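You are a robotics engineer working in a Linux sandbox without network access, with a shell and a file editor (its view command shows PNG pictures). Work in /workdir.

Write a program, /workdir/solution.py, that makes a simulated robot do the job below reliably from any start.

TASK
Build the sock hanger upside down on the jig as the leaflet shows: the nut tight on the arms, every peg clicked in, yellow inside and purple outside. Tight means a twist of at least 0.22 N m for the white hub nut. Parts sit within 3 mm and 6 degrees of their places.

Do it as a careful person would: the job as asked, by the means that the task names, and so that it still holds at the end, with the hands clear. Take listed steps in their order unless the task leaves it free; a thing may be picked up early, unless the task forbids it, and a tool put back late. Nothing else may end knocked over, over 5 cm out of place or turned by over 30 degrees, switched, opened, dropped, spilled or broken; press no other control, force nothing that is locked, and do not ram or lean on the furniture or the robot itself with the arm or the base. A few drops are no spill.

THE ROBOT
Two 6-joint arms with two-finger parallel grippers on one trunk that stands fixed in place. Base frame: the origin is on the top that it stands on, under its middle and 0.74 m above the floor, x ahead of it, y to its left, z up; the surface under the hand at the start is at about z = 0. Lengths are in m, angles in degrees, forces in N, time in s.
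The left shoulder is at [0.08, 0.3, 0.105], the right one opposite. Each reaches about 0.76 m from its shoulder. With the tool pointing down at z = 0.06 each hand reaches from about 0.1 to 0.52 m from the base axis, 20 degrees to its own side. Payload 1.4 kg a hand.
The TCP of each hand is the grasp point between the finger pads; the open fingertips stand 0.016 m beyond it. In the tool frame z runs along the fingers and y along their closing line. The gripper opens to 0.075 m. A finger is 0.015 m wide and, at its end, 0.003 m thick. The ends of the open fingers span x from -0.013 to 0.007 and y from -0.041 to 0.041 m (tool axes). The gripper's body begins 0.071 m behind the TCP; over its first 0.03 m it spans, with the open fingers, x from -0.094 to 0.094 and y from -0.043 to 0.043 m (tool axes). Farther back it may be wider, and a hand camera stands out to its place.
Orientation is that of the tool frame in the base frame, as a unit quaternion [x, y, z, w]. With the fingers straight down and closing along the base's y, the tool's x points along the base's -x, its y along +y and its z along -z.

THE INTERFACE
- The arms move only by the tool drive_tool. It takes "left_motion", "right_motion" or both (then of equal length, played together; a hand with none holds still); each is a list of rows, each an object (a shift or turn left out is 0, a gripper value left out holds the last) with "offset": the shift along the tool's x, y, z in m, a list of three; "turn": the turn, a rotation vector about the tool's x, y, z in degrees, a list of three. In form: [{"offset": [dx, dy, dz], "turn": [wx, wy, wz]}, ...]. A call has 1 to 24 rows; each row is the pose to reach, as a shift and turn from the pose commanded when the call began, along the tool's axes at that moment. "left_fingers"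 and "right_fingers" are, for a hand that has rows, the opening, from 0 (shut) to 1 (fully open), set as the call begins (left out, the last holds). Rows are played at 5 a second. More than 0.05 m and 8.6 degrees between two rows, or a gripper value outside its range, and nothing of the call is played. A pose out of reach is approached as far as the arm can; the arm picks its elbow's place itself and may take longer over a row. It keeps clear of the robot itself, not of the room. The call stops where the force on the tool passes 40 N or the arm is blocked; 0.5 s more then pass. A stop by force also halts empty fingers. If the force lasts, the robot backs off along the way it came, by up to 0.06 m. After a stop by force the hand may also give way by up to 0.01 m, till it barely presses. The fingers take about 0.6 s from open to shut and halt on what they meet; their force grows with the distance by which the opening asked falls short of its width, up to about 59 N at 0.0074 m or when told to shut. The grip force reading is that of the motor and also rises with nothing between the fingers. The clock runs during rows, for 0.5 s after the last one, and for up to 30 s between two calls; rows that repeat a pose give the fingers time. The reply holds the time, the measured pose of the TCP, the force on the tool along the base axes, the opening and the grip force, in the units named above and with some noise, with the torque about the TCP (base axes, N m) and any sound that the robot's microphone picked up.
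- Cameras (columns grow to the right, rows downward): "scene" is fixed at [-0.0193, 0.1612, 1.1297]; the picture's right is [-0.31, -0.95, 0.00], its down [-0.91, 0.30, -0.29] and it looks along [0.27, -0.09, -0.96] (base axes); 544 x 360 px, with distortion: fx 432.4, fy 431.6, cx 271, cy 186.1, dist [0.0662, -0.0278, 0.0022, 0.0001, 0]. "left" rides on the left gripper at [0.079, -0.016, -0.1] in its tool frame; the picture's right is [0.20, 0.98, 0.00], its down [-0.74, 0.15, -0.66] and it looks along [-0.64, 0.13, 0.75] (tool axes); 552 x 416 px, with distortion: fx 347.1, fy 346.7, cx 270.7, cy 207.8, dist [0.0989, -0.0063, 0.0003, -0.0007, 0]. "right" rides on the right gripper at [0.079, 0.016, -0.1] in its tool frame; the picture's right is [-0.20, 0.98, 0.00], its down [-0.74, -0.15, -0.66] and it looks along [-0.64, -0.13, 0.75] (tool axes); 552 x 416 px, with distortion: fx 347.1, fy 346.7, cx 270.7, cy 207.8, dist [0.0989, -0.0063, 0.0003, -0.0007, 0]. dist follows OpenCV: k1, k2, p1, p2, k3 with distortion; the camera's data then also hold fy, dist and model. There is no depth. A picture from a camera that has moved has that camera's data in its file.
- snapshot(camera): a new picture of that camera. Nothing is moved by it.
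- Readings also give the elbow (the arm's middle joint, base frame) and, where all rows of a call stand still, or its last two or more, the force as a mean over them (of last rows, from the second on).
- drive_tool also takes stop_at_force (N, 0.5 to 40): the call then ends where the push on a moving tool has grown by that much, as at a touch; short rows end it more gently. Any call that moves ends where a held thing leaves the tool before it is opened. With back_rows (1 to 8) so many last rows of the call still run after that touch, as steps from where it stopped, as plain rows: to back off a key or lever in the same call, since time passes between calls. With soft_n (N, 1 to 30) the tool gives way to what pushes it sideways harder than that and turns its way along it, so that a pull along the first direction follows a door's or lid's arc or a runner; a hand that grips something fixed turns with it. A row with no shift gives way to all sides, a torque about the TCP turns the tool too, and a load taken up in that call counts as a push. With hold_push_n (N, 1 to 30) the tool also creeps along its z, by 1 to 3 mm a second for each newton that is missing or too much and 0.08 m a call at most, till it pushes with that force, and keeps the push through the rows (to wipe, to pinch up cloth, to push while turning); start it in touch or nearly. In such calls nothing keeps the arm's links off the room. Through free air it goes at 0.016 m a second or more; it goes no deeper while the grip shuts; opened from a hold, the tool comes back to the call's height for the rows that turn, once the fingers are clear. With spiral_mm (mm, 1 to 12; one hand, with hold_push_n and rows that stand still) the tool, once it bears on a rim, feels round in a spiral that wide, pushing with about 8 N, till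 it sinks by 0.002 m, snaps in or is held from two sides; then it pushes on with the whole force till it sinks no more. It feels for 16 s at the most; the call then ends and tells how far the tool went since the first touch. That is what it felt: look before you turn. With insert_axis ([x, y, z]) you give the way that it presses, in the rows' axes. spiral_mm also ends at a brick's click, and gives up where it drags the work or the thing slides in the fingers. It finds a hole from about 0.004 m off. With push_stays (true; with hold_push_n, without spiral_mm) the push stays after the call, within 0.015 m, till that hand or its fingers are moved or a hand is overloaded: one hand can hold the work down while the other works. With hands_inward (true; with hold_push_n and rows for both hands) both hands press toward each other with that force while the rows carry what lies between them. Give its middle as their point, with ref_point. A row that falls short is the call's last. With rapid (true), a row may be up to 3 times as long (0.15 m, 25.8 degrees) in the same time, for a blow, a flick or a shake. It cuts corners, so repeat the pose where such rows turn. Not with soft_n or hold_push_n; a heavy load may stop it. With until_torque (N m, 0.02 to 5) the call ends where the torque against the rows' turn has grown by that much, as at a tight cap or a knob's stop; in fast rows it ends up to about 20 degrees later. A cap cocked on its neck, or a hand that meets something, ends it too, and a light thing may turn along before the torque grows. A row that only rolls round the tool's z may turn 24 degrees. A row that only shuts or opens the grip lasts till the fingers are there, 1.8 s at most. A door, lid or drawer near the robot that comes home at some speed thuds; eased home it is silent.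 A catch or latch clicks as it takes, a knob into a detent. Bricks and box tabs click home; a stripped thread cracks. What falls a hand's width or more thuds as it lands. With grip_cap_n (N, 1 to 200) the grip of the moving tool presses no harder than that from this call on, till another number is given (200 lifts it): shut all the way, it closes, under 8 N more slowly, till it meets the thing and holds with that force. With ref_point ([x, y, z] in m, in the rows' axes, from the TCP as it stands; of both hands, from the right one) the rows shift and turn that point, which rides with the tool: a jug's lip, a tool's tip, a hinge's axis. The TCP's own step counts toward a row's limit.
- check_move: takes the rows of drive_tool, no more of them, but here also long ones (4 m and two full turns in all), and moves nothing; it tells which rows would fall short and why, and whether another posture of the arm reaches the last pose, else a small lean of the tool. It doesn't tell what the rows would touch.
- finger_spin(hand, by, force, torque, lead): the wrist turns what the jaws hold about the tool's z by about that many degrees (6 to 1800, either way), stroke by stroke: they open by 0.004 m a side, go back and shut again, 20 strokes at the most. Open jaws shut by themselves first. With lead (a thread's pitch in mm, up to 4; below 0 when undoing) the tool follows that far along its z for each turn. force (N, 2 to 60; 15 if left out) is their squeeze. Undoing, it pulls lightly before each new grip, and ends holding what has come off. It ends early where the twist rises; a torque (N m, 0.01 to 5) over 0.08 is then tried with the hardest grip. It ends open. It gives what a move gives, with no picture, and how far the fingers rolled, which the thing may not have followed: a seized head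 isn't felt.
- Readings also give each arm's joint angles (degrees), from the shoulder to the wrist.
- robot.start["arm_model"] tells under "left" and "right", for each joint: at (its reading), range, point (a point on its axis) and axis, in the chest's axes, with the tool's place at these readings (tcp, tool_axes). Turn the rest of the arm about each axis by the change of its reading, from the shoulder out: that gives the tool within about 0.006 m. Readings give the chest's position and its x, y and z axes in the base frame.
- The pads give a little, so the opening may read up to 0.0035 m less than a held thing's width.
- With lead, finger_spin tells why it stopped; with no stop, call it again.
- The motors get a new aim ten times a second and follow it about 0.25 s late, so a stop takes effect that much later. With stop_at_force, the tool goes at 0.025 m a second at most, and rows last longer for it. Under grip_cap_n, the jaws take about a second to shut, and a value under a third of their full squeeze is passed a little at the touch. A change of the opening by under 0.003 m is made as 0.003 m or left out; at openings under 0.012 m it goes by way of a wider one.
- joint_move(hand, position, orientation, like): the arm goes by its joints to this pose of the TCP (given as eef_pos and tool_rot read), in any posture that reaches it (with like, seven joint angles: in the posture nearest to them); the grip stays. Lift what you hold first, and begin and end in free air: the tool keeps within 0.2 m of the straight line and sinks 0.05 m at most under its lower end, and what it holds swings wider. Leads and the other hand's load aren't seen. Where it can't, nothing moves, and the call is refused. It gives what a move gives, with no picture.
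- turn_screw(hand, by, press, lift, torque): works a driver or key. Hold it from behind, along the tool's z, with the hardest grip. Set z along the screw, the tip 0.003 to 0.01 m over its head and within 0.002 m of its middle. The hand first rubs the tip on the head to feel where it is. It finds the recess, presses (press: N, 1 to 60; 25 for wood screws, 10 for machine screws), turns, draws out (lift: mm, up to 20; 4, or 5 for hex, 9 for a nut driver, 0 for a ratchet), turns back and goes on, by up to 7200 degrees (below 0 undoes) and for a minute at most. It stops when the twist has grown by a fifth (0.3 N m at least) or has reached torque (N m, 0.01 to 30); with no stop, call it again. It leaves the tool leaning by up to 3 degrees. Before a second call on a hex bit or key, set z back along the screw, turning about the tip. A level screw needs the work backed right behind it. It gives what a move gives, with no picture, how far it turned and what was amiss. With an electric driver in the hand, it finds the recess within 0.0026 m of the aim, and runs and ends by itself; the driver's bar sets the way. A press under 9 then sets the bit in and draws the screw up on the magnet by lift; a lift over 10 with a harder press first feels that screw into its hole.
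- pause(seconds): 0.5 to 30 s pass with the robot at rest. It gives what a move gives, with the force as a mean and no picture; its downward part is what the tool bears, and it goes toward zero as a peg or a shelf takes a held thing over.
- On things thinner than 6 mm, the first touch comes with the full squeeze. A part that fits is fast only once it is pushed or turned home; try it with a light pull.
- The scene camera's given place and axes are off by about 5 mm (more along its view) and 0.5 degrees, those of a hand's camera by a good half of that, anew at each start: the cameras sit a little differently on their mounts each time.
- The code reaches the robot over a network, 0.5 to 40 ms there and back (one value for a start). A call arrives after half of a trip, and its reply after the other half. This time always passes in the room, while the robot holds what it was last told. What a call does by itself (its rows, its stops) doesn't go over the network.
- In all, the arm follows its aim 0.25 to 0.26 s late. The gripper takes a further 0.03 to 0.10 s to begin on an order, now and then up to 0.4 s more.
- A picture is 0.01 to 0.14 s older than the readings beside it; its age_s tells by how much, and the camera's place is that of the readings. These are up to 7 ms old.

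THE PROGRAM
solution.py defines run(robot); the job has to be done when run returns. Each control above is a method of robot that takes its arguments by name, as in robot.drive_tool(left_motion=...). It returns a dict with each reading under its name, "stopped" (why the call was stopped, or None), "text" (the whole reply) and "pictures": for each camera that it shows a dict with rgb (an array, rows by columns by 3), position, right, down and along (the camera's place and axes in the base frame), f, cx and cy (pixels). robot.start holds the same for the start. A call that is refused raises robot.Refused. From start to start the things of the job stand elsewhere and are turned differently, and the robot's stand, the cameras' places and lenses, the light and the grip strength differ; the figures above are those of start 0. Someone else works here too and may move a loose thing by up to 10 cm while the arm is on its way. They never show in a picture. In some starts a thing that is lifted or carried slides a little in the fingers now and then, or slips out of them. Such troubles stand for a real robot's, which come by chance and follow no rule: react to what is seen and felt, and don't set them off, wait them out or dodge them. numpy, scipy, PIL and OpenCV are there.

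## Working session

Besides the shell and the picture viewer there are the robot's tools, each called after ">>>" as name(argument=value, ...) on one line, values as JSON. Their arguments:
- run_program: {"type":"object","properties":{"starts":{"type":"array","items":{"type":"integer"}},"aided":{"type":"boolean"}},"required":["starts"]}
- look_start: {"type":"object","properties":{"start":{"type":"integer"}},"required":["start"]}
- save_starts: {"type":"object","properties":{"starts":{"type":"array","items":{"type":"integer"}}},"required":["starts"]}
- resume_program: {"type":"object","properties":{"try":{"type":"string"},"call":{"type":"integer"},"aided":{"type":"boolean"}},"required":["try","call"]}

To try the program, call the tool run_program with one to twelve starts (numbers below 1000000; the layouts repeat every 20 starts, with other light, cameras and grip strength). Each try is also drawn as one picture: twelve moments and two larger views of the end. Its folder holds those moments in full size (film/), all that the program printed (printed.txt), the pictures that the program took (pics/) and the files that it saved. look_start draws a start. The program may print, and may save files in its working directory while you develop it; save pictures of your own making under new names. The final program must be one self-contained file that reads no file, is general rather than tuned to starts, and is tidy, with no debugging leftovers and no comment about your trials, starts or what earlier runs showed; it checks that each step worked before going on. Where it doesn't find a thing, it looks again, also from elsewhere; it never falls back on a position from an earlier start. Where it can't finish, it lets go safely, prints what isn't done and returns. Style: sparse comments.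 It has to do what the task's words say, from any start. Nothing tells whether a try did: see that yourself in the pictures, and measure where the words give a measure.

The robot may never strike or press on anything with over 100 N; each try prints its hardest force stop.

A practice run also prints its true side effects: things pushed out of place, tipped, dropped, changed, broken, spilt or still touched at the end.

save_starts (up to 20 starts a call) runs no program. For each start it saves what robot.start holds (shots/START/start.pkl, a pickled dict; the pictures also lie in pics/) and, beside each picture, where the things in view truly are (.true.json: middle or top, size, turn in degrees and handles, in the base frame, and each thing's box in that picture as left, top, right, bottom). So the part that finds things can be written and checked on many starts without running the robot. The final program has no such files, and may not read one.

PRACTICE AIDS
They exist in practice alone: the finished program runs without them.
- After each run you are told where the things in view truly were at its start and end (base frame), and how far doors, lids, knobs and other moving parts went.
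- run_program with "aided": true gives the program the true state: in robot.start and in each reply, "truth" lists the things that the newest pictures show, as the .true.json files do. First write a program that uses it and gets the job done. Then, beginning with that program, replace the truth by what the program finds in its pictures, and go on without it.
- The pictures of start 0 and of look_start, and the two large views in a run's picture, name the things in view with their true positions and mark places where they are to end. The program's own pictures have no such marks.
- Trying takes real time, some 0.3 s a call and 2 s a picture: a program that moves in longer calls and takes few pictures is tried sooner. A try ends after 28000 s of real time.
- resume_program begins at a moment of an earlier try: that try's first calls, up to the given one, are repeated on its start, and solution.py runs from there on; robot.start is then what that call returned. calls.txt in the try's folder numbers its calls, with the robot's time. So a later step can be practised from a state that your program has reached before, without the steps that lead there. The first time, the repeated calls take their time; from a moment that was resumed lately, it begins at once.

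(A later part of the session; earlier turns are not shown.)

```bash
cd /workdir; cd dev; python3 tl.py 052:190 100 330
```

```text
 J [101 r 374,-171,150] 3.8 J [104 r 370,-127,159] 2.9 J [107 r 331,-84,133] 4.9 J [110 r 375,-142,154] 3.7 J [113 r 551,-240,189] 1.0 4.4 J [117 r 576,-276,94] 2.8 2.7 [120 r 580,-267,82] 1.7 2.7 1.2 1.5 1.3 [126 r 586,-264,77] 7.0 1.5 J [130 r 108,-33,83] 1.3 [132 r 107,-32,75] 2.9 0.9 1.2 1.7 [137 r 109,-45,95] 5.8 J 4.2 J [142 l 163,12,185] 1.1 2.6 J [146 l 138,38,68] 2.9 [148 l 140,27,64] 1.6 2.8 1.1 1.5 1.4 [154 l 140,12,63] 9.5 1.1 J [158 l 199,468,84] 1.2 [160 l 200,467,76] 2.8 1.2 0.9 1.8 [165 l 213,456,96] 1.1 2.8 J [169 l 208,458,134] 5.1 J [172 l 192,476,140] 2.6 J [175 l 149,478,131] 1.1 4.2 J [179 l 160,505,78] 2.8 [181 l 163,501,67] 1.6 2.7 1.1 1.6 1.3 [187 l 168,496,61] 8.0 1.1 J [191 l 411,182,174] 1.2 [193 l 410,180,165] 2.8 2.8 1.9 2.6 [198 l 415,180,161] 1.0 1.0 [201 l 412,182,166] 2.9 1.9 2.5 [205 l 417,179,161] 1.0 1.2 [208 l 410,182,165] 2.9 2.8 2.7 2.8 1.7 2.5 [215 l 414,181,161] 1.0 1.0 [218 l 415,181,168] 2.8 2.0 2.5 [222 l 419,178,161] 1.0 1.2 [225 l 411,179,166] 2.8 2.8 2.7 2.7 2.0 2.5 [232 l 414,179,162] 1.0 0.9 [235 l 415,184,167] 2.9 2.8 1.9 2.6 [240 l 417,182,161] 1.1 0.9 [243 l 413,180,167] 2.9 2.7 1.8 2.5 [248 l 419,176,161] 1.0 1.2 [251 l 413,184,167] 2.8 2.0 2.5 [255 l 416,182,161] 1.0 1.2 0.9 J [260 l 412,181,172] 1.3 [262 l 411,181,166] 2.9 2.7 2.8 2.7 1.9 2.6 [269 l 417,179,162] 1.1 1.1 [272 l 413,180,166] 2.8 2.7 2.8 2.7 2.0 2.5 [279 l 416,180,162] 1.1 1.1 [282 l 410,182,166] 2.9 2.0 2.5 [286 l 415,180,162] 1.1 0.9 [289 l 415,181,168] 2.8 2.0 2.5 [293 l 417,180,162] 1.1 0.9 [296 l 410,179,167] 2.8 2.8 2.7 2.7 2.0 2.5 [303 l 416,179,161] 1.0 1.1 [306 l 414,185,166] 2.9 2.8 2.7 1.9 2.7 [312 l 417,180,162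] 1.1 1.1 [315 l 414,179,167] 2.8 2.7 2.8 2.7 2.0 2.5 [322 l 418,178,162] 1.1 1.1 [325 l 413,183,166] 2.8 2.8 2.7 2.0 2.5
```

```bash
cd /workdir && wc -l src/*.py && ls dev && ls runs 2>/dev/null | tail -5
```

```text
   193 src/kin.py
   119 src/look.py
    91 src/models.py
   358 src/motion.py
   373 src/plan.py
   132 src/shape.py
   546 src/task.py
   198 src/vision.py
   772 src/world.py
  2782 total
c1.py
c10.py
c11.py
c12.py
c13.py
c2.py
c3.py
c4.py
c5.py
c6.py
c7.py
c8.py
c9.py
c_.py
cams.pkl
common.py
d1.py
d2.py
e1.py
e10.py
e11.py
e20.py
e21.py
e22.py
e23.py
e24.py
e25.py
e9.py
e_.py
ed.py
final.sh
fingers.pkl
fs.py
g1.py
g2.py
g3.py
g4.py
g5.py
g6.py
g7.py
geo.py
h1.py
h2.py
h3.py
hd.py
hl.sh
hubdrill.sh
hubposes.pkl
hv.py
id1.py
id2.py
id3.py
id4.py
id5.py
id6.py
id7.py
ih.py
k1.py
k2.py
k3.py
k4.py
k5.py
kin_old.py
lint.py
m0.py
m1.py
mem.py
mk.sh
mos.py
n1.py
off.py
p1.py
p2.py
p3.py
p4.py
p5.py
par.json
par.sh
pk.py
plan_sidepush.py
pv.py
r1.py
r10.py
r11.py
r12.py
r13.py
r14.py
r15.py
r16.py
r17.py
r18.py
r2.py
r3.py
r4.py
r5.py
r6.py
r7.py
r8.py
r9.py
rec.py
res.py
rp.py
s1.py
s2.py
s3.py
s4.py
s5.py
shape_old.py
sum.py
sum.sh
sv.py
t1.py
t2.py
t3.py
t4.py
t5.py
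task_v1.py
tl.py
tq.py
tr.sh
two.sh
u1.py
u2.py
w1.py
x1.py
x2.py
x3.py
x4.py
x5.py
x6.py
x7.py
x8.py
x9.py
x_arms.py
x_guard.py
x_hub.py
x_relax.py
x_roll.py
xlib.py
052_start182
052_start183
052_start186
052_start190
052_start197
```

```bash
cd /workdir && cat src/task.py
```

```text
# ----------------------------------------------------------------- the job

GRIP_PLAY = spread(0.6, 0.3, 0.6, 0.5, 2, 0.5)
SEAT_PLAY = {HUB: spread(0.4, 0.4, 0.1, 0.2, 0.2, 1), ARM: spread(0.4, 0.4, 0.1, 0.4, 0.2, 1.5),
             NUT: spread(0.3, 0.3, 3, 1, 1, 1), PEG: spread(0.3, 0.3, 0.2, 1, 1, 3)}
RELEASE_PLAY = spread(0.7, 0.7, 1.2, 0.4, 1.5, 2)
SWING = spread(0.1, 0.1, 0, 0, 0, 1.2)
ENTERED = {HUB: 0.004, ARM: 0.0028, NUT: 0.007, PEG: 0.0025}
MOUTH = 0.003, 0.0086  # how high a peg stands that is in its hole but not clicked in
TAPS = [0 * UP] * 2 + [0.002 * direction(yaw) for yaw in (0, 180, 60, 240, 120, 300)]
DRAG_FORCE, CLICK_FORCES = 3, np.arange(3, 34, 1.5).reshape(-1, 3)
NUT_START, PITCH, NUT_GAPE = 0.027, 0.002, 0.046
TIGHT = 0.5  # N m as read, which includes up to 0.15 of joint friction
FULL_GRIP, LIGHT_GRIP = 200, 14
STRAIGHT, HUB_PLAY = 0.6, 1.5


class Builder:
    def __init__(self, robot):
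        self.world = World(Belief())
        self.hands = left, right = [Hand(robot, self.world, side) for side in SIDE]
        left.other, right.other = right, left
        self.lookout = Lookout(self.world, self.hands)
        self.look, self.sight = self.lookout.look, self.lookout.sight
        self.tight = False

    def approach(self, part, hand, grasp):
        """Bring the open fingers up to a part, and return the pose at which they are to shut."""
        planned = part.pose

        def tool(back):
            if not part.known or differ(part.pose, planned, 0.008, 6):
                raise Stale(f"the {part} lies otherwise than thought")
            return part.pose @ grasp.entry @ pose(None, (0, 0, -back))

        if not (part.parent or self.sight(part, [hand])):
            self.world.lose(part)
        hand.travel(tool(STANDOFF), grasp.opening)
        try:
            self.look(hand)
            hand.settle(tool(0.018), 0.0015)
            self.look(hand)
            return tool(0)
        except Setback:
            hand.back_off()
            raise

    def pick(self, part, hand, grasp):
        goal, rise = self.approach(part, hand, grasp), self.world.sunk(part) + HOVER
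        width = grasp.opening
        try:
            hand.slide(goal, 0.005)
            hand.settle(goal, 0.002)
            if gap(hand.pose, goal)[0] > 0.005:
                raise Setback(f"the fingers did not get round the {part}")
            with contextlib.suppress(Setback):
                hand.set_fingers(grasp.width + 0.004)
            before = hand.pose
            width = hand.set_fingers(0.0, rows=4, grip_cap_n=FULL_GRIP)
            note("gripped", part, width, grasp.width, gap(hand.pose, goal))  # DEV
            if not -0.004 < width - grasp.width < 0.002:
                raise Setback(f"the grip on the {part} failed")
        except Setback:
            hand.set_fingers(grasp.opening)
            part.unsettle(4)
            hand.back_off()
            if width < 0.002:
                self.world.lose(part)
            raise
        self.world.former_places.append(part.centre)
        part.hand_to(hand)
        slip = part.local @ grasp.tool
        slip = pose(rotation(rotvec(slip[:3, :3]) * (0, 1, 0)), slip[:3, 3] * (1, 0, 1))
        part.local = slip @ inv(grasp.tool)
        dragged = np.r_[(inv(before) @ hand.pose)[:3, 3], 0, 0, 0]
        part.loosen(GRIP_PLAY + np.outer(dragged, dragged) / 2, hand.pose)
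        if grasp.entry is not grasp.tool:
            part.put(hand.pose @ inv(grasp.tool), SLIP + 4 * GRIP_PLAY, hand.pose, hand)
        hand.load = part
        part.held_in = hand.picture() if part.kind is PEG and grasp.entry is grasp.tool else None
        hand.slide(shifted(hand.pose, UP * rise), 0.005)
        # A peg's outline is easily mistaken among the others, so it is measured over its seat.
        if not part.held_in:
            self.look(hand)
        elif (view := hand.picture()).repeats(part.held_in, part):
            part.held_in = view

    def drag(self, part, hand, start, end):
        """Press on a part with the shut fingertips and draw it along the table."""
        planned = part.pose
        hand.travel(shifted(start, 0.02 * UP), 0.0)
        self.look(hand)
        if not part.known or gap(part.pose, planned)[0] > 0.008:
            raise Stale(f"the {part} lies otherwise than thought")
        moved = apply(part.pose @ inv(planned), start[:3, 3]) - start[:3, 3]
        start, end = shifted(start, moved), shifted(end, moved)
        hand.settle(shifted(start, 0.008 * UP), 0.0015)
        shares = np.r_[[0] * 5, np.arange(0, 1, 0.005 / gap(start, end)[0]), [1] * 5]
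        forces = DRAG_FORCE * np.interp(range(len(shares)), np.r_[0, 4, -4, -1] % len(shares),
                                        (0, 1, 1, 0))
        try:
            hand.push([between(start, end, share) for share in shares],
                      apply(hand.pose, TIP), forces)
        finally:
            part.lay(shifted(part.pose, (hand.pose - start)[:3, 3] * (1, 1, 0)), 10, 15)
            self.world.lose(part)
            hand.slide(shifted(hand.pose, 0.02 * UP))
        self.look(hand)

    def hover(self, part, hand, seat):
        """Hold the part over its seat, high enough for the camera to see how it is held."""
        room = Room(hand)
        tools = [shifted(seat.pose, UP * (seat.depth + HOVER * k)) @ inv(part.local)
                 for k in range(1, 7)]
        hand.travel(min(tools, key=lambda T: (
            self.world.obscured(hand, T) + 3 * T[2, 3] + (room.pose_clearance(T) < 0.002))))
        self.watch(hand, seat)

    def insert(self, part, hand, seat):
        """Lower the part into its seat; where it lands on the rim, try again close by."""
        def tool(height):
            if differ(part.local, grip, 0.015, 15):
                raise Stale(f"the {part} has slid in the fingers")
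            return shifted(seat.pose, aside + height * UP) @ inv(part.local)

        def miss():
            return part.pose[:3, 3] - seat.pose[:3, 3]

        grip, clicks, presses, last = part.local, seat.clicks, [5, 6, 7], np.inf
        hand.sounds = ""
        for tap, aside in enumerate(TAPS @ about(UP, heading(hand.pose[:3, 0])).T):
            hand.slide(tool(seat.depth + 0.005), 0.005)
            if tap % 3 == 2:
                part.held_in = None
            self.watch(hand, seat)
            hand.settle(tool(seat.depth + 0.004), 0.0006 if seat.depth else 0.002)
            for aim in np.arange(miss()[2] - 0.015, -0.015, -0.015).clip(0):
                hand.slide(tool(aim), 0.003)
                if miss()[2] > aim + 0.005:
                    break
            if not seat.depth:
                return True
            hand.push(tool(max(miss()[2] - 0.005, 0)), part.pose[:3, 3],
                      [2.5] * (len(SHAKE) - 2) + [1, 1], shake=True)
            self.watch(hand, seat)
            note("down", aside * 1000, miss() * 1000)  # DEV
            height = miss()[2]
            on_rim = height > seat.depth or abs(height - last) < 0.0004
            if clicks and MOUTH[0] < height < MOUTH[1] and math.hypot(*miss()[:2]) < 0.004:
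                self.click(hand, shifted(tool(0), (miss() - aside) * (1, 1, 0)), presses.pop(0))
                on_rim = True
            if "snap" in hand.sounds if clicks else height < ENTERED[part.kind]:
                return True
            if part.kind is PEG and on_rim and 0.001 < abs(seat.depth - miss()[2]) < 0.009:
                self.world.touch(part, seat.holder, seat.depth - miss()[2])
            if not presses or height < -0.003:
                break
            last = miss()[2]
            hand.slide(shifted(hand.pose, UP * max(seat.depth + 0.004 - last, 0.003)), 0.005)
        return False

    def watch(self, hand, seat):
        """Look at a seat, bearing in mind that a mounted arm swings at a touch."""
        if seat.holder.kind is ARM:
            seat.holder.loosen(SWING)
        return self.look(hand)

    def click(self, hand, T, stages):
        """Press the held peg ever harder until it snaps in."""
        peg = hand.load
        with contextlib.suppress(Setback):
            for forces in CLICK_FORCES[:stages]:
                hand.push(T, peg.pose[:3, 3], forces)
                if "snap" in hand.sounds or hand.thrust() > 30:
                    break
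            top = forces[-1]
            hand.push(T, peg.pose[:3, 3], [top + 1, *np.linspace(top + 2, 1, 7), 1])
        if hand.thrust() > 7:
            hand.relax()
        note("click", forces[-1], hand.sounds.count("snap"))  # DEV

    def set_down(self, part, hand, seat):
        grip = part.local
        self.hover(part, hand, seat)
        if differ(part.local, grip, 0.004, 4):
            raise Stale(f"the {part} has slid in the fingers")
        try:
            if not self.insert(part, hand, seat):
                raise Setback(f"the {part} does not go in")
        except Setback:
            if hand.load:
                part.loosen(SLIP / 4, hand.pose)
                rise = seat.depth + HOVER + seat.pose[2, 3] - part.pose[2, 3]
                hand.slide(shifted(hand.pose, UP * max(rise, 0.005)), 0.005)
            seat.holder.unsettle(1.0)
            hand.doubt(0.03)
            raise
        hand.load = part.held_in = None
        part.hand_to(seat.holder)
        if seat.depth:
            part.loosen(RELEASE_PLAY)
        else:
            part.lay(seat.pose, 4, 5)
        if part.kind is PEG and seat.depth:
            self.seat(part, seat)
        opening = hand.posture.opening + LET_GO
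        if not seat.steady:
            self.topple(part, hand)
        hand.set_fingers(opening)
        hand.back_off()
        view = self.watch(hand, seat)
        if seat.depth and part.kind is not PEG:
            self.confirm(part, seat, view)

    def topple(self, part, hand):
        """Ease the grip on a part that stands on an edge, and draw it over towards the hand."""
        hand.push(hand.pose, hand.pose[:3, 3], [1, 2, 2.5])
        self.world.lose(part)
        hand.set_fingers(hand.posture.opening + LET_GO / 2)
        hand.slide(shifted(hand.pose, -0.025 * hand.pose[:3, 2] * (1, 1, 0)), 0.002)

    def seat(self, part, seat):
        part.put(seat.pose, SEAT_PLAY[part.kind], parent=seat.holder)
        part.seat = seat if seat.final else None

    def confirm(self, part, seat, view=None):
        """Count a part as mounted once it is seen to sit in its seat."""
        if not (view and part.seen_in is view or part.known and self.sight(part)):
            self.world.lose(part)
            raise Setback(f"the {part} is not in its place")
        shift, turn = gap(part.pose, seat.pose)[0], angle(part.pose[:3, 0], seat.pose[:3, 0])
        note("seated", part, (part.pose - seat.pose)[:3, 3] * 1000, turn)  # DEV
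        if shift > ENTERED[part.kind] + 0.001 or turn > (2.5 if part.kind is ARM else 6):
            raise Setback(f"the {part} sits askew")
        self.seat(part, seat)

    def install(self, part, seats, shunned, failures):
        """Bring a part to one of the seats, putting it down on the way as often as needed."""
        move = None
        for _ in range(14):
            self.lookout.search([part], 8)
            if not part.known:
                raise Setback(f"the {part} was not found")
            planner, last = Planner(self.hands, part, shunned), move
            stops = last.stops if last else []
            weary = planner.held and not last and failures in (2, 4, 6)
            move = (weary and planner.rest_at(planner.rests()) or planner.roll_over()
                    or planner.best(seats, stops) or planner.held and planner.unload(stops))
            if not move:
                self.make_reachable(part, planner, failures)
                continue
            note("move", part, move)  # DEV
            if planner.held and last and last.seat.final and not move.seat.final:
                shunned.append((last.hand, last.grasp))
            try:
                if planner.held:
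                    self.set_down(part, move.hand, move.seat)
                else:
                    self.pick(part, move.hand, move.grasp)
            except Stale:
                note("stale", sys.exc_info()[1])  # DEV
                continue
            except Setback:
                shunned.append((move.hand, move.grasp))
                raise
            if part.seat:
                return
        raise Setback(f"the {part} does not stay as it is put")

    def make_reachable(self, part, planner, failures):
        """Drag a part that can't be gripped; before it comes to that, see how it really lies."""
        drag = failures > 1 and not part.parent and planner.drag(0.05 * (failures < 4))
        note("drag", drag and ((drag.end - drag.start)[:3, 3], gap(drag.start, drag.end)[1], drag.cost))  # DEV
        if drag:
            with contextlib.suppress(Stale):
                self.drag(part, drag.hand, drag.start, drag.end)
            return
        part.clearest = 0.0
        if not (planner.held or self.sight(part)):
            self.world.lose(part)
        raise Setback(f"the {part} can't be reached")

    def fill(self, parts, places):
        """Fill each place, a list of equally good seats, with one of the parts."""
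        world = self.world
        shunned, failures = {part: [] for part in parts}, dict.fromkeys(parts, 0)
        while free := [part for part in parts if not part.seat]:
            empty = [place for place in places if not any(
                part.seat and gap(part.pose, place[0].pose)[0] < 0.01 for part in parts)]
            part, ready = free[0], [hand.load for hand in self.hands if hand.load]
            try:
                if not ready:
                    self.lookout.search(free, 3 if any(part.known for part in free) else 12)
                    rank = {part: failures[part] // 2 - (world.support(part.centre) > 0.05)
                            for part in free if part.known}
                    ready = [part for part in rank if rank[part] == min(rank.values())]
                if not ready:
                    raise Setback(f"the {part} was not found")
                part, seats = next_pair(self.hands, ready, empty)
                self.install(part, seats, shunned[part], failures[part])
            except Setback:
                note("setback", sys.exc_info()[1])  # DEV
                failures[part] += 1
                if failures[part] > 8:
                    raise

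    def recheck(self, parts):
        """Look at the mounted parts once more; those that have left their seats count as loose."""
        for part in parts:
            seat, part.seat = part.seat, None
            part.loosen(RELEASE_PLAY)
            with contextlib.suppress(Setback):
                self.confirm(part, seat)
        return all(part.seat for part in parts)

    def nut_height(self):
        return (inv(self.world.hub.pose) @ self.world.nut.pose)[2, 3]

    def about_stud(self, T, deg):
        """The pose T after it has been screwed down with the nut by so many degrees."""
        hub = self.world.hub.pose
        return shifted(spun(T, hub[:3, 2], -deg, hub[:3, 3]), -UP * PITCH * deg / 360)

    def swing(self, hand, start, first, last, push=0.0, **options):
        turns = np.linspace(first, last, int(abs(last - first) / 7) + 2)[1:]
        hand.push([self.about_stud(start, deg) for deg in turns], self.world.nut.centre,
                  [push] * len(turns), **options)

    def stroke_plan(self):
        """The hand, its grip on the nut and the sweep of the longest turning stroke."""
        world, options = self.world, []
        turns = np.arange(0, 720, 10)
        drop = self.nut_height() - ARM_HEIGHT / 1000
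        for hand, lean in itertools.product(self.hands, range(-40, 41, 10)):
            room = Room(hand, [world.nut, world.hub])
            grasp = next(pinches((0, 0, 0), direction(90), -UP, [lean], 34.4, floor=8))
            grips = [flat(0, 0, 0, -deg) @ grasp.tool for deg in turns[:36]]
            fine = [all(hand.solve(U)[1] > 4 for U in (T, T @ flat(0, 0, -STANDOFF, 0)))
                    and room.pose_clearance(shifted(T, -drop * UP), NUT_GAPE) > 0.002
                    for T in world.nut.pose @ grips] * 2
            for k, grip in enumerate(grips):
                sweep = min(10 * (fine[k:] + [False]).index(False) - 10, 165)
                options.append((sweep - 1.5 * abs(lean), hand, grip, sweep))
        _, hand, grip, sweep = max(options, key=lambda option: (option[3] > 20, option[0]))
        if sweep <= 20:
            raise Setback("the nut can't be reached for turning")
        return hand, grip, sweep

    def stroke(self, hand, start, sweep, firm):
        """Turn the nut until it resists; a firm stroke goes in small steps, up to full torque."""
        hand.set_fingers(0.0, rows=4, grip_cap_n=FULL_GRIP if firm else LIGHT_GRIP)
        if not firm:
            with contextlib.suppress(Setback):
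                self.swing(hand, start, 0, sweep, 1.0, until_torque=0.12)
                return False
            return True
        deg, torques, tight = 0, np.zeros(1), False
        while deg < sweep and not tight:
            deg += np.interp(torques[-1], (0.2, TIGHT), (3, 1))
            hand.push(self.about_stud(start, deg), self.world.nut.centre, [1, 1])
            torques = np.append(torques, hand.reply[f"{hand.side}_moment"][2])
            # A weak grip slips round the nut a little short of the full torque.
            tight = sum(torques >= TIGHT) >= 3 or sum(torques >= 0.8 * TIGHT) >= 12
        note("torques", torques)  # DEV
        hand.push(self.about_stud(start, deg - torques[-1] * 6), self.world.nut.centre, [1, 1])
        return tight

    def screw(self):
        """Run the nut down onto the arms and tighten it."""
        nut, firm = self.world.nut, False
        hand, grip, sweep = self.stroke_plan()
        hand.travel(nut.pose @ grip @ flat(0, 0, -STANDOFF, 0), NUT_GAPE)
        self.look(hand)
        for _ in range(8 + 3200 // sweep):
            start = nut.pose @ grip
            hand.slide(start, 0.005)
            hand.settle(start, 0.001)
            try:
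                resisted = self.stroke(hand, start, sweep, firm)
            finally:
                hand.set_fingers(NUT_GAPE)
            self.swing(hand, start, wrap(heading(start[:3, 1]) - heading(hand.pose[:3, 1])), 0)
            hand.resync()
            nut.loosen(spread(0.1, 0.1, 1.5, 0.3, 0.3, 0))
            self.look(hand)
            note("stroke", sweep, firm, resisted, self.nut_height())  # DEV
            if firm and resisted:
                break
            firm = resisted
        else:
            raise Setback("the nut does not come tight")
        hand.back_off()
        note("tight", self.nut_height())  # DEV
        if self.nut_height() > ARM_HEIGHT / 1000 + 0.002:
            raise Setback("the nut binds above the arms")
        self.tight = True

    def skew(self, part):
        """How many degrees the hub stands off its slot, or an arm's outer hole off its line."""
        turn = inv(part.seat.local) @ part.local if part.kind is ARM else pose(part.local[:3, :3])
        return wrap(heading(apply(turn, (PEG_HOLES["purple"] / 1000, 0, 0))), 60)

    def strays(self):
        """How far (mm) each outer hole lies off its line, by the hub and by the jig."""
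        own = np.radians([self.skew(arm) for arm in self.world.arms]) * PEG_HOLES["purple"]
        shared = math.radians(self.skew(self.world.hub)) * (PIN_RADIUS + PEG_HOLES["purple"])
        return np.array([own, own + shared])

    def gauge(self, arm):
        self.world.hub.loosen(SEAT_PLAY[HUB] / 10)
        arm.loosen(SWING)
        self.sight(arm)
        note("swung", self.skew(arm), self.skew(self.world.hub))  # DEV
        return self.skew(arm)

    def steer(self, peg, hub_skew, arm_skew):
        """Take an outer peg and swing it until the hub and its arm stand at these angles."""
        hub, arm = self.world.hub, peg.parent
        move = Planner(self.hands, peg).plan([Seat(peg, np.eye(4), 0.0, True)])
        if move is None:
            raise Setback("an outer peg can't be reached")
        hand, grasp = move.hand, move.grasp
        aim = self.approach(peg, hand, grasp)
        goal = spun(aim, UP, arm_skew - self.skew(arm), arm.pose[:3, 3])
        goal = spun(goal, UP, hub_skew - self.skew(hub), hub.pose[:3, 3])
        way = arm.pose[:3, 1] * np.sign(arm.pose[:3, 1] @ (goal - aim)[:3, 3])
        try:
            hand.slide(aim, 0.005)
            hand.settle(aim, 0.001)
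            hand.set_fingers(0.0, rows=4, grip_cap_n=LIGHT_GRIP)
            for _ in range(8):
                left = way @ (goal - hand.pose)[:3, 3]
                if left < 0.0002:
                    break
                aim = pose(goal[:3, :3], aim[:3, 3] + way * np.clip(left, 0.001, 0.0025))
                hand.trace([aim])
            hand.slide(hand.pose)
        finally:
            hub.loosen(SEAT_PLAY[HUB])
            hand.set_fingers(grasp.opening)
            hand.back_off()

    def straighten(self, pegs):
        """Swing the pegs' arms into line with the hub, aiming past it by what they spring back."""
        lead = 0.4
        for peg, attempt in itertools.product(pegs, range(3)):
            skew = self.skew(peg.parent)
            if abs(skew) > STRAIGHT + 0.15 * attempt:
                way = -np.sign(skew)  # the hub turns to the end of its play before the arm gives
                play = max(HUB_PLAY, way * self.skew(self.world.hub))
                with contextlib.suppress(Setback):
                    self.steer(peg, way * play, way * lead)
                    lead = np.clip(lead - 0.6 * way * self.gauge(peg.parent), 0, 1.5)

    def square(self, pegs):
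        """Turn the whole star into line with the jig."""
        for peg in pegs[:3]:
            own, total = self.strays()
            if abs(total.min() + total.max()) < 1.2:
                break
            best = -math.degrees((own.min() + own.max()) / 2 / (PIN_RADIUS + PEG_HOLES["purple"]))
            with contextlib.suppress(Setback):
                self.steer(peg, best, self.skew(peg.parent))
            self.gauge(peg.parent)

    def align(self):
        outer = [peg for peg in self.world.pegs if peg.colour == "purple"]
        for limit in (1.6, 2.0, 2.3, np.inf):
            for peg in outer:
                self.gauge(peg.parent)
            note("strays", self.strays().ravel())  # DEV
            if abs(self.strays()).max() < limit:
                break
            self.straighten(outer)
            self.square(sorted(outer, key=lambda peg: abs(self.skew(peg.parent))))

    def mount(self, parts, places):
        for _ in range(3):
            self.fill(parts, places)
            if self.recheck(parts):
                return
        self.fill(parts, places)

    def build(self):
        world = self.world
        self.lookout.survey()
        self.lookout.calibrate()
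        # Tightening turns the hub to the end of its play, so it is set down halfway there.
        self.fill([world.hub], [[Seat(world.jig, flat(0, 0, JIG_TOP / 1000, yaw - 0.7), 0.058, True)
                                 for yaw in (0, 180)]])
        self.mount(world.arms, [
            [Seat(world.hub, flat(*direction(yaw) * PIN_RADIUS / 1000, yaw), 0.009, True)]
            for yaw in range(0, 360, 60)])
        self.fill([world.nut], [[Seat(world.hub, flat(0, 0, NUT_START, yaw), 0.014, True)
                                 for yaw in range(0, 360, 15)]])
        note("mark")  # DEV
        for attempt in itertools.count(1):
            try:
                if not self.tight:
                    self.screw()
                break
            except Setback:
                note("setback", sys.exc_info()[1])  # DEV
                if attempt > 2:
                    raise
        for part in (world.hub, *world.arms):
            part.loosen(SEAT_PLAY[part.kind])
        for colour, x in PEG_HOLES.items():
            self.fill([peg for peg in world.pegs if peg.colour == colour], [
                [Seat(arm, flat(x / 1000, 0, ARM_HEIGHT / 1000, yaw), STEM / 1000, True)
                 for yaw in (0, 180)] for arm in world.arms])
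        note("mark")  # DEV
        self.align()

    def withdraw(self):
        """Put down whatever is held and take the hands away."""
        for hand in self.hands * 3:
            with contextlib.suppress(Setback):
                if hand.load and (move := Planner(self.hands, hand.load).unload()):
                    self.set_down(hand.load, hand, move.seat)
                hand.park()

    def undone(self):
        faults = [f"{part} not mounted" for part in self.world.parts if not part.seat]
        if self.tight:
            faults += ["arm out of line"] * sum(abs(self.strays()).max(0) > 3)
        else:
            faults.append("nut not tight")
        return [f"{faults.count(fault)} x {fault}" for fault in dict.fromkeys(faults)]


def run(robot):
    builder = Builder(robot)
    DEV["builder"] = builder  # DEV
    try:
        builder.build()
    except (Setback, ValueError) as trouble:
        print(f"Stopped: {trouble}.")
    finally:
        builder.withdraw()
    if undone := builder.undone():
        print(f"Not done: {', '.join(undone)}.")
    else:
        print(f"The sock hanger is built, true to {abs(builder.strays()).max():.1f} mm.")
```

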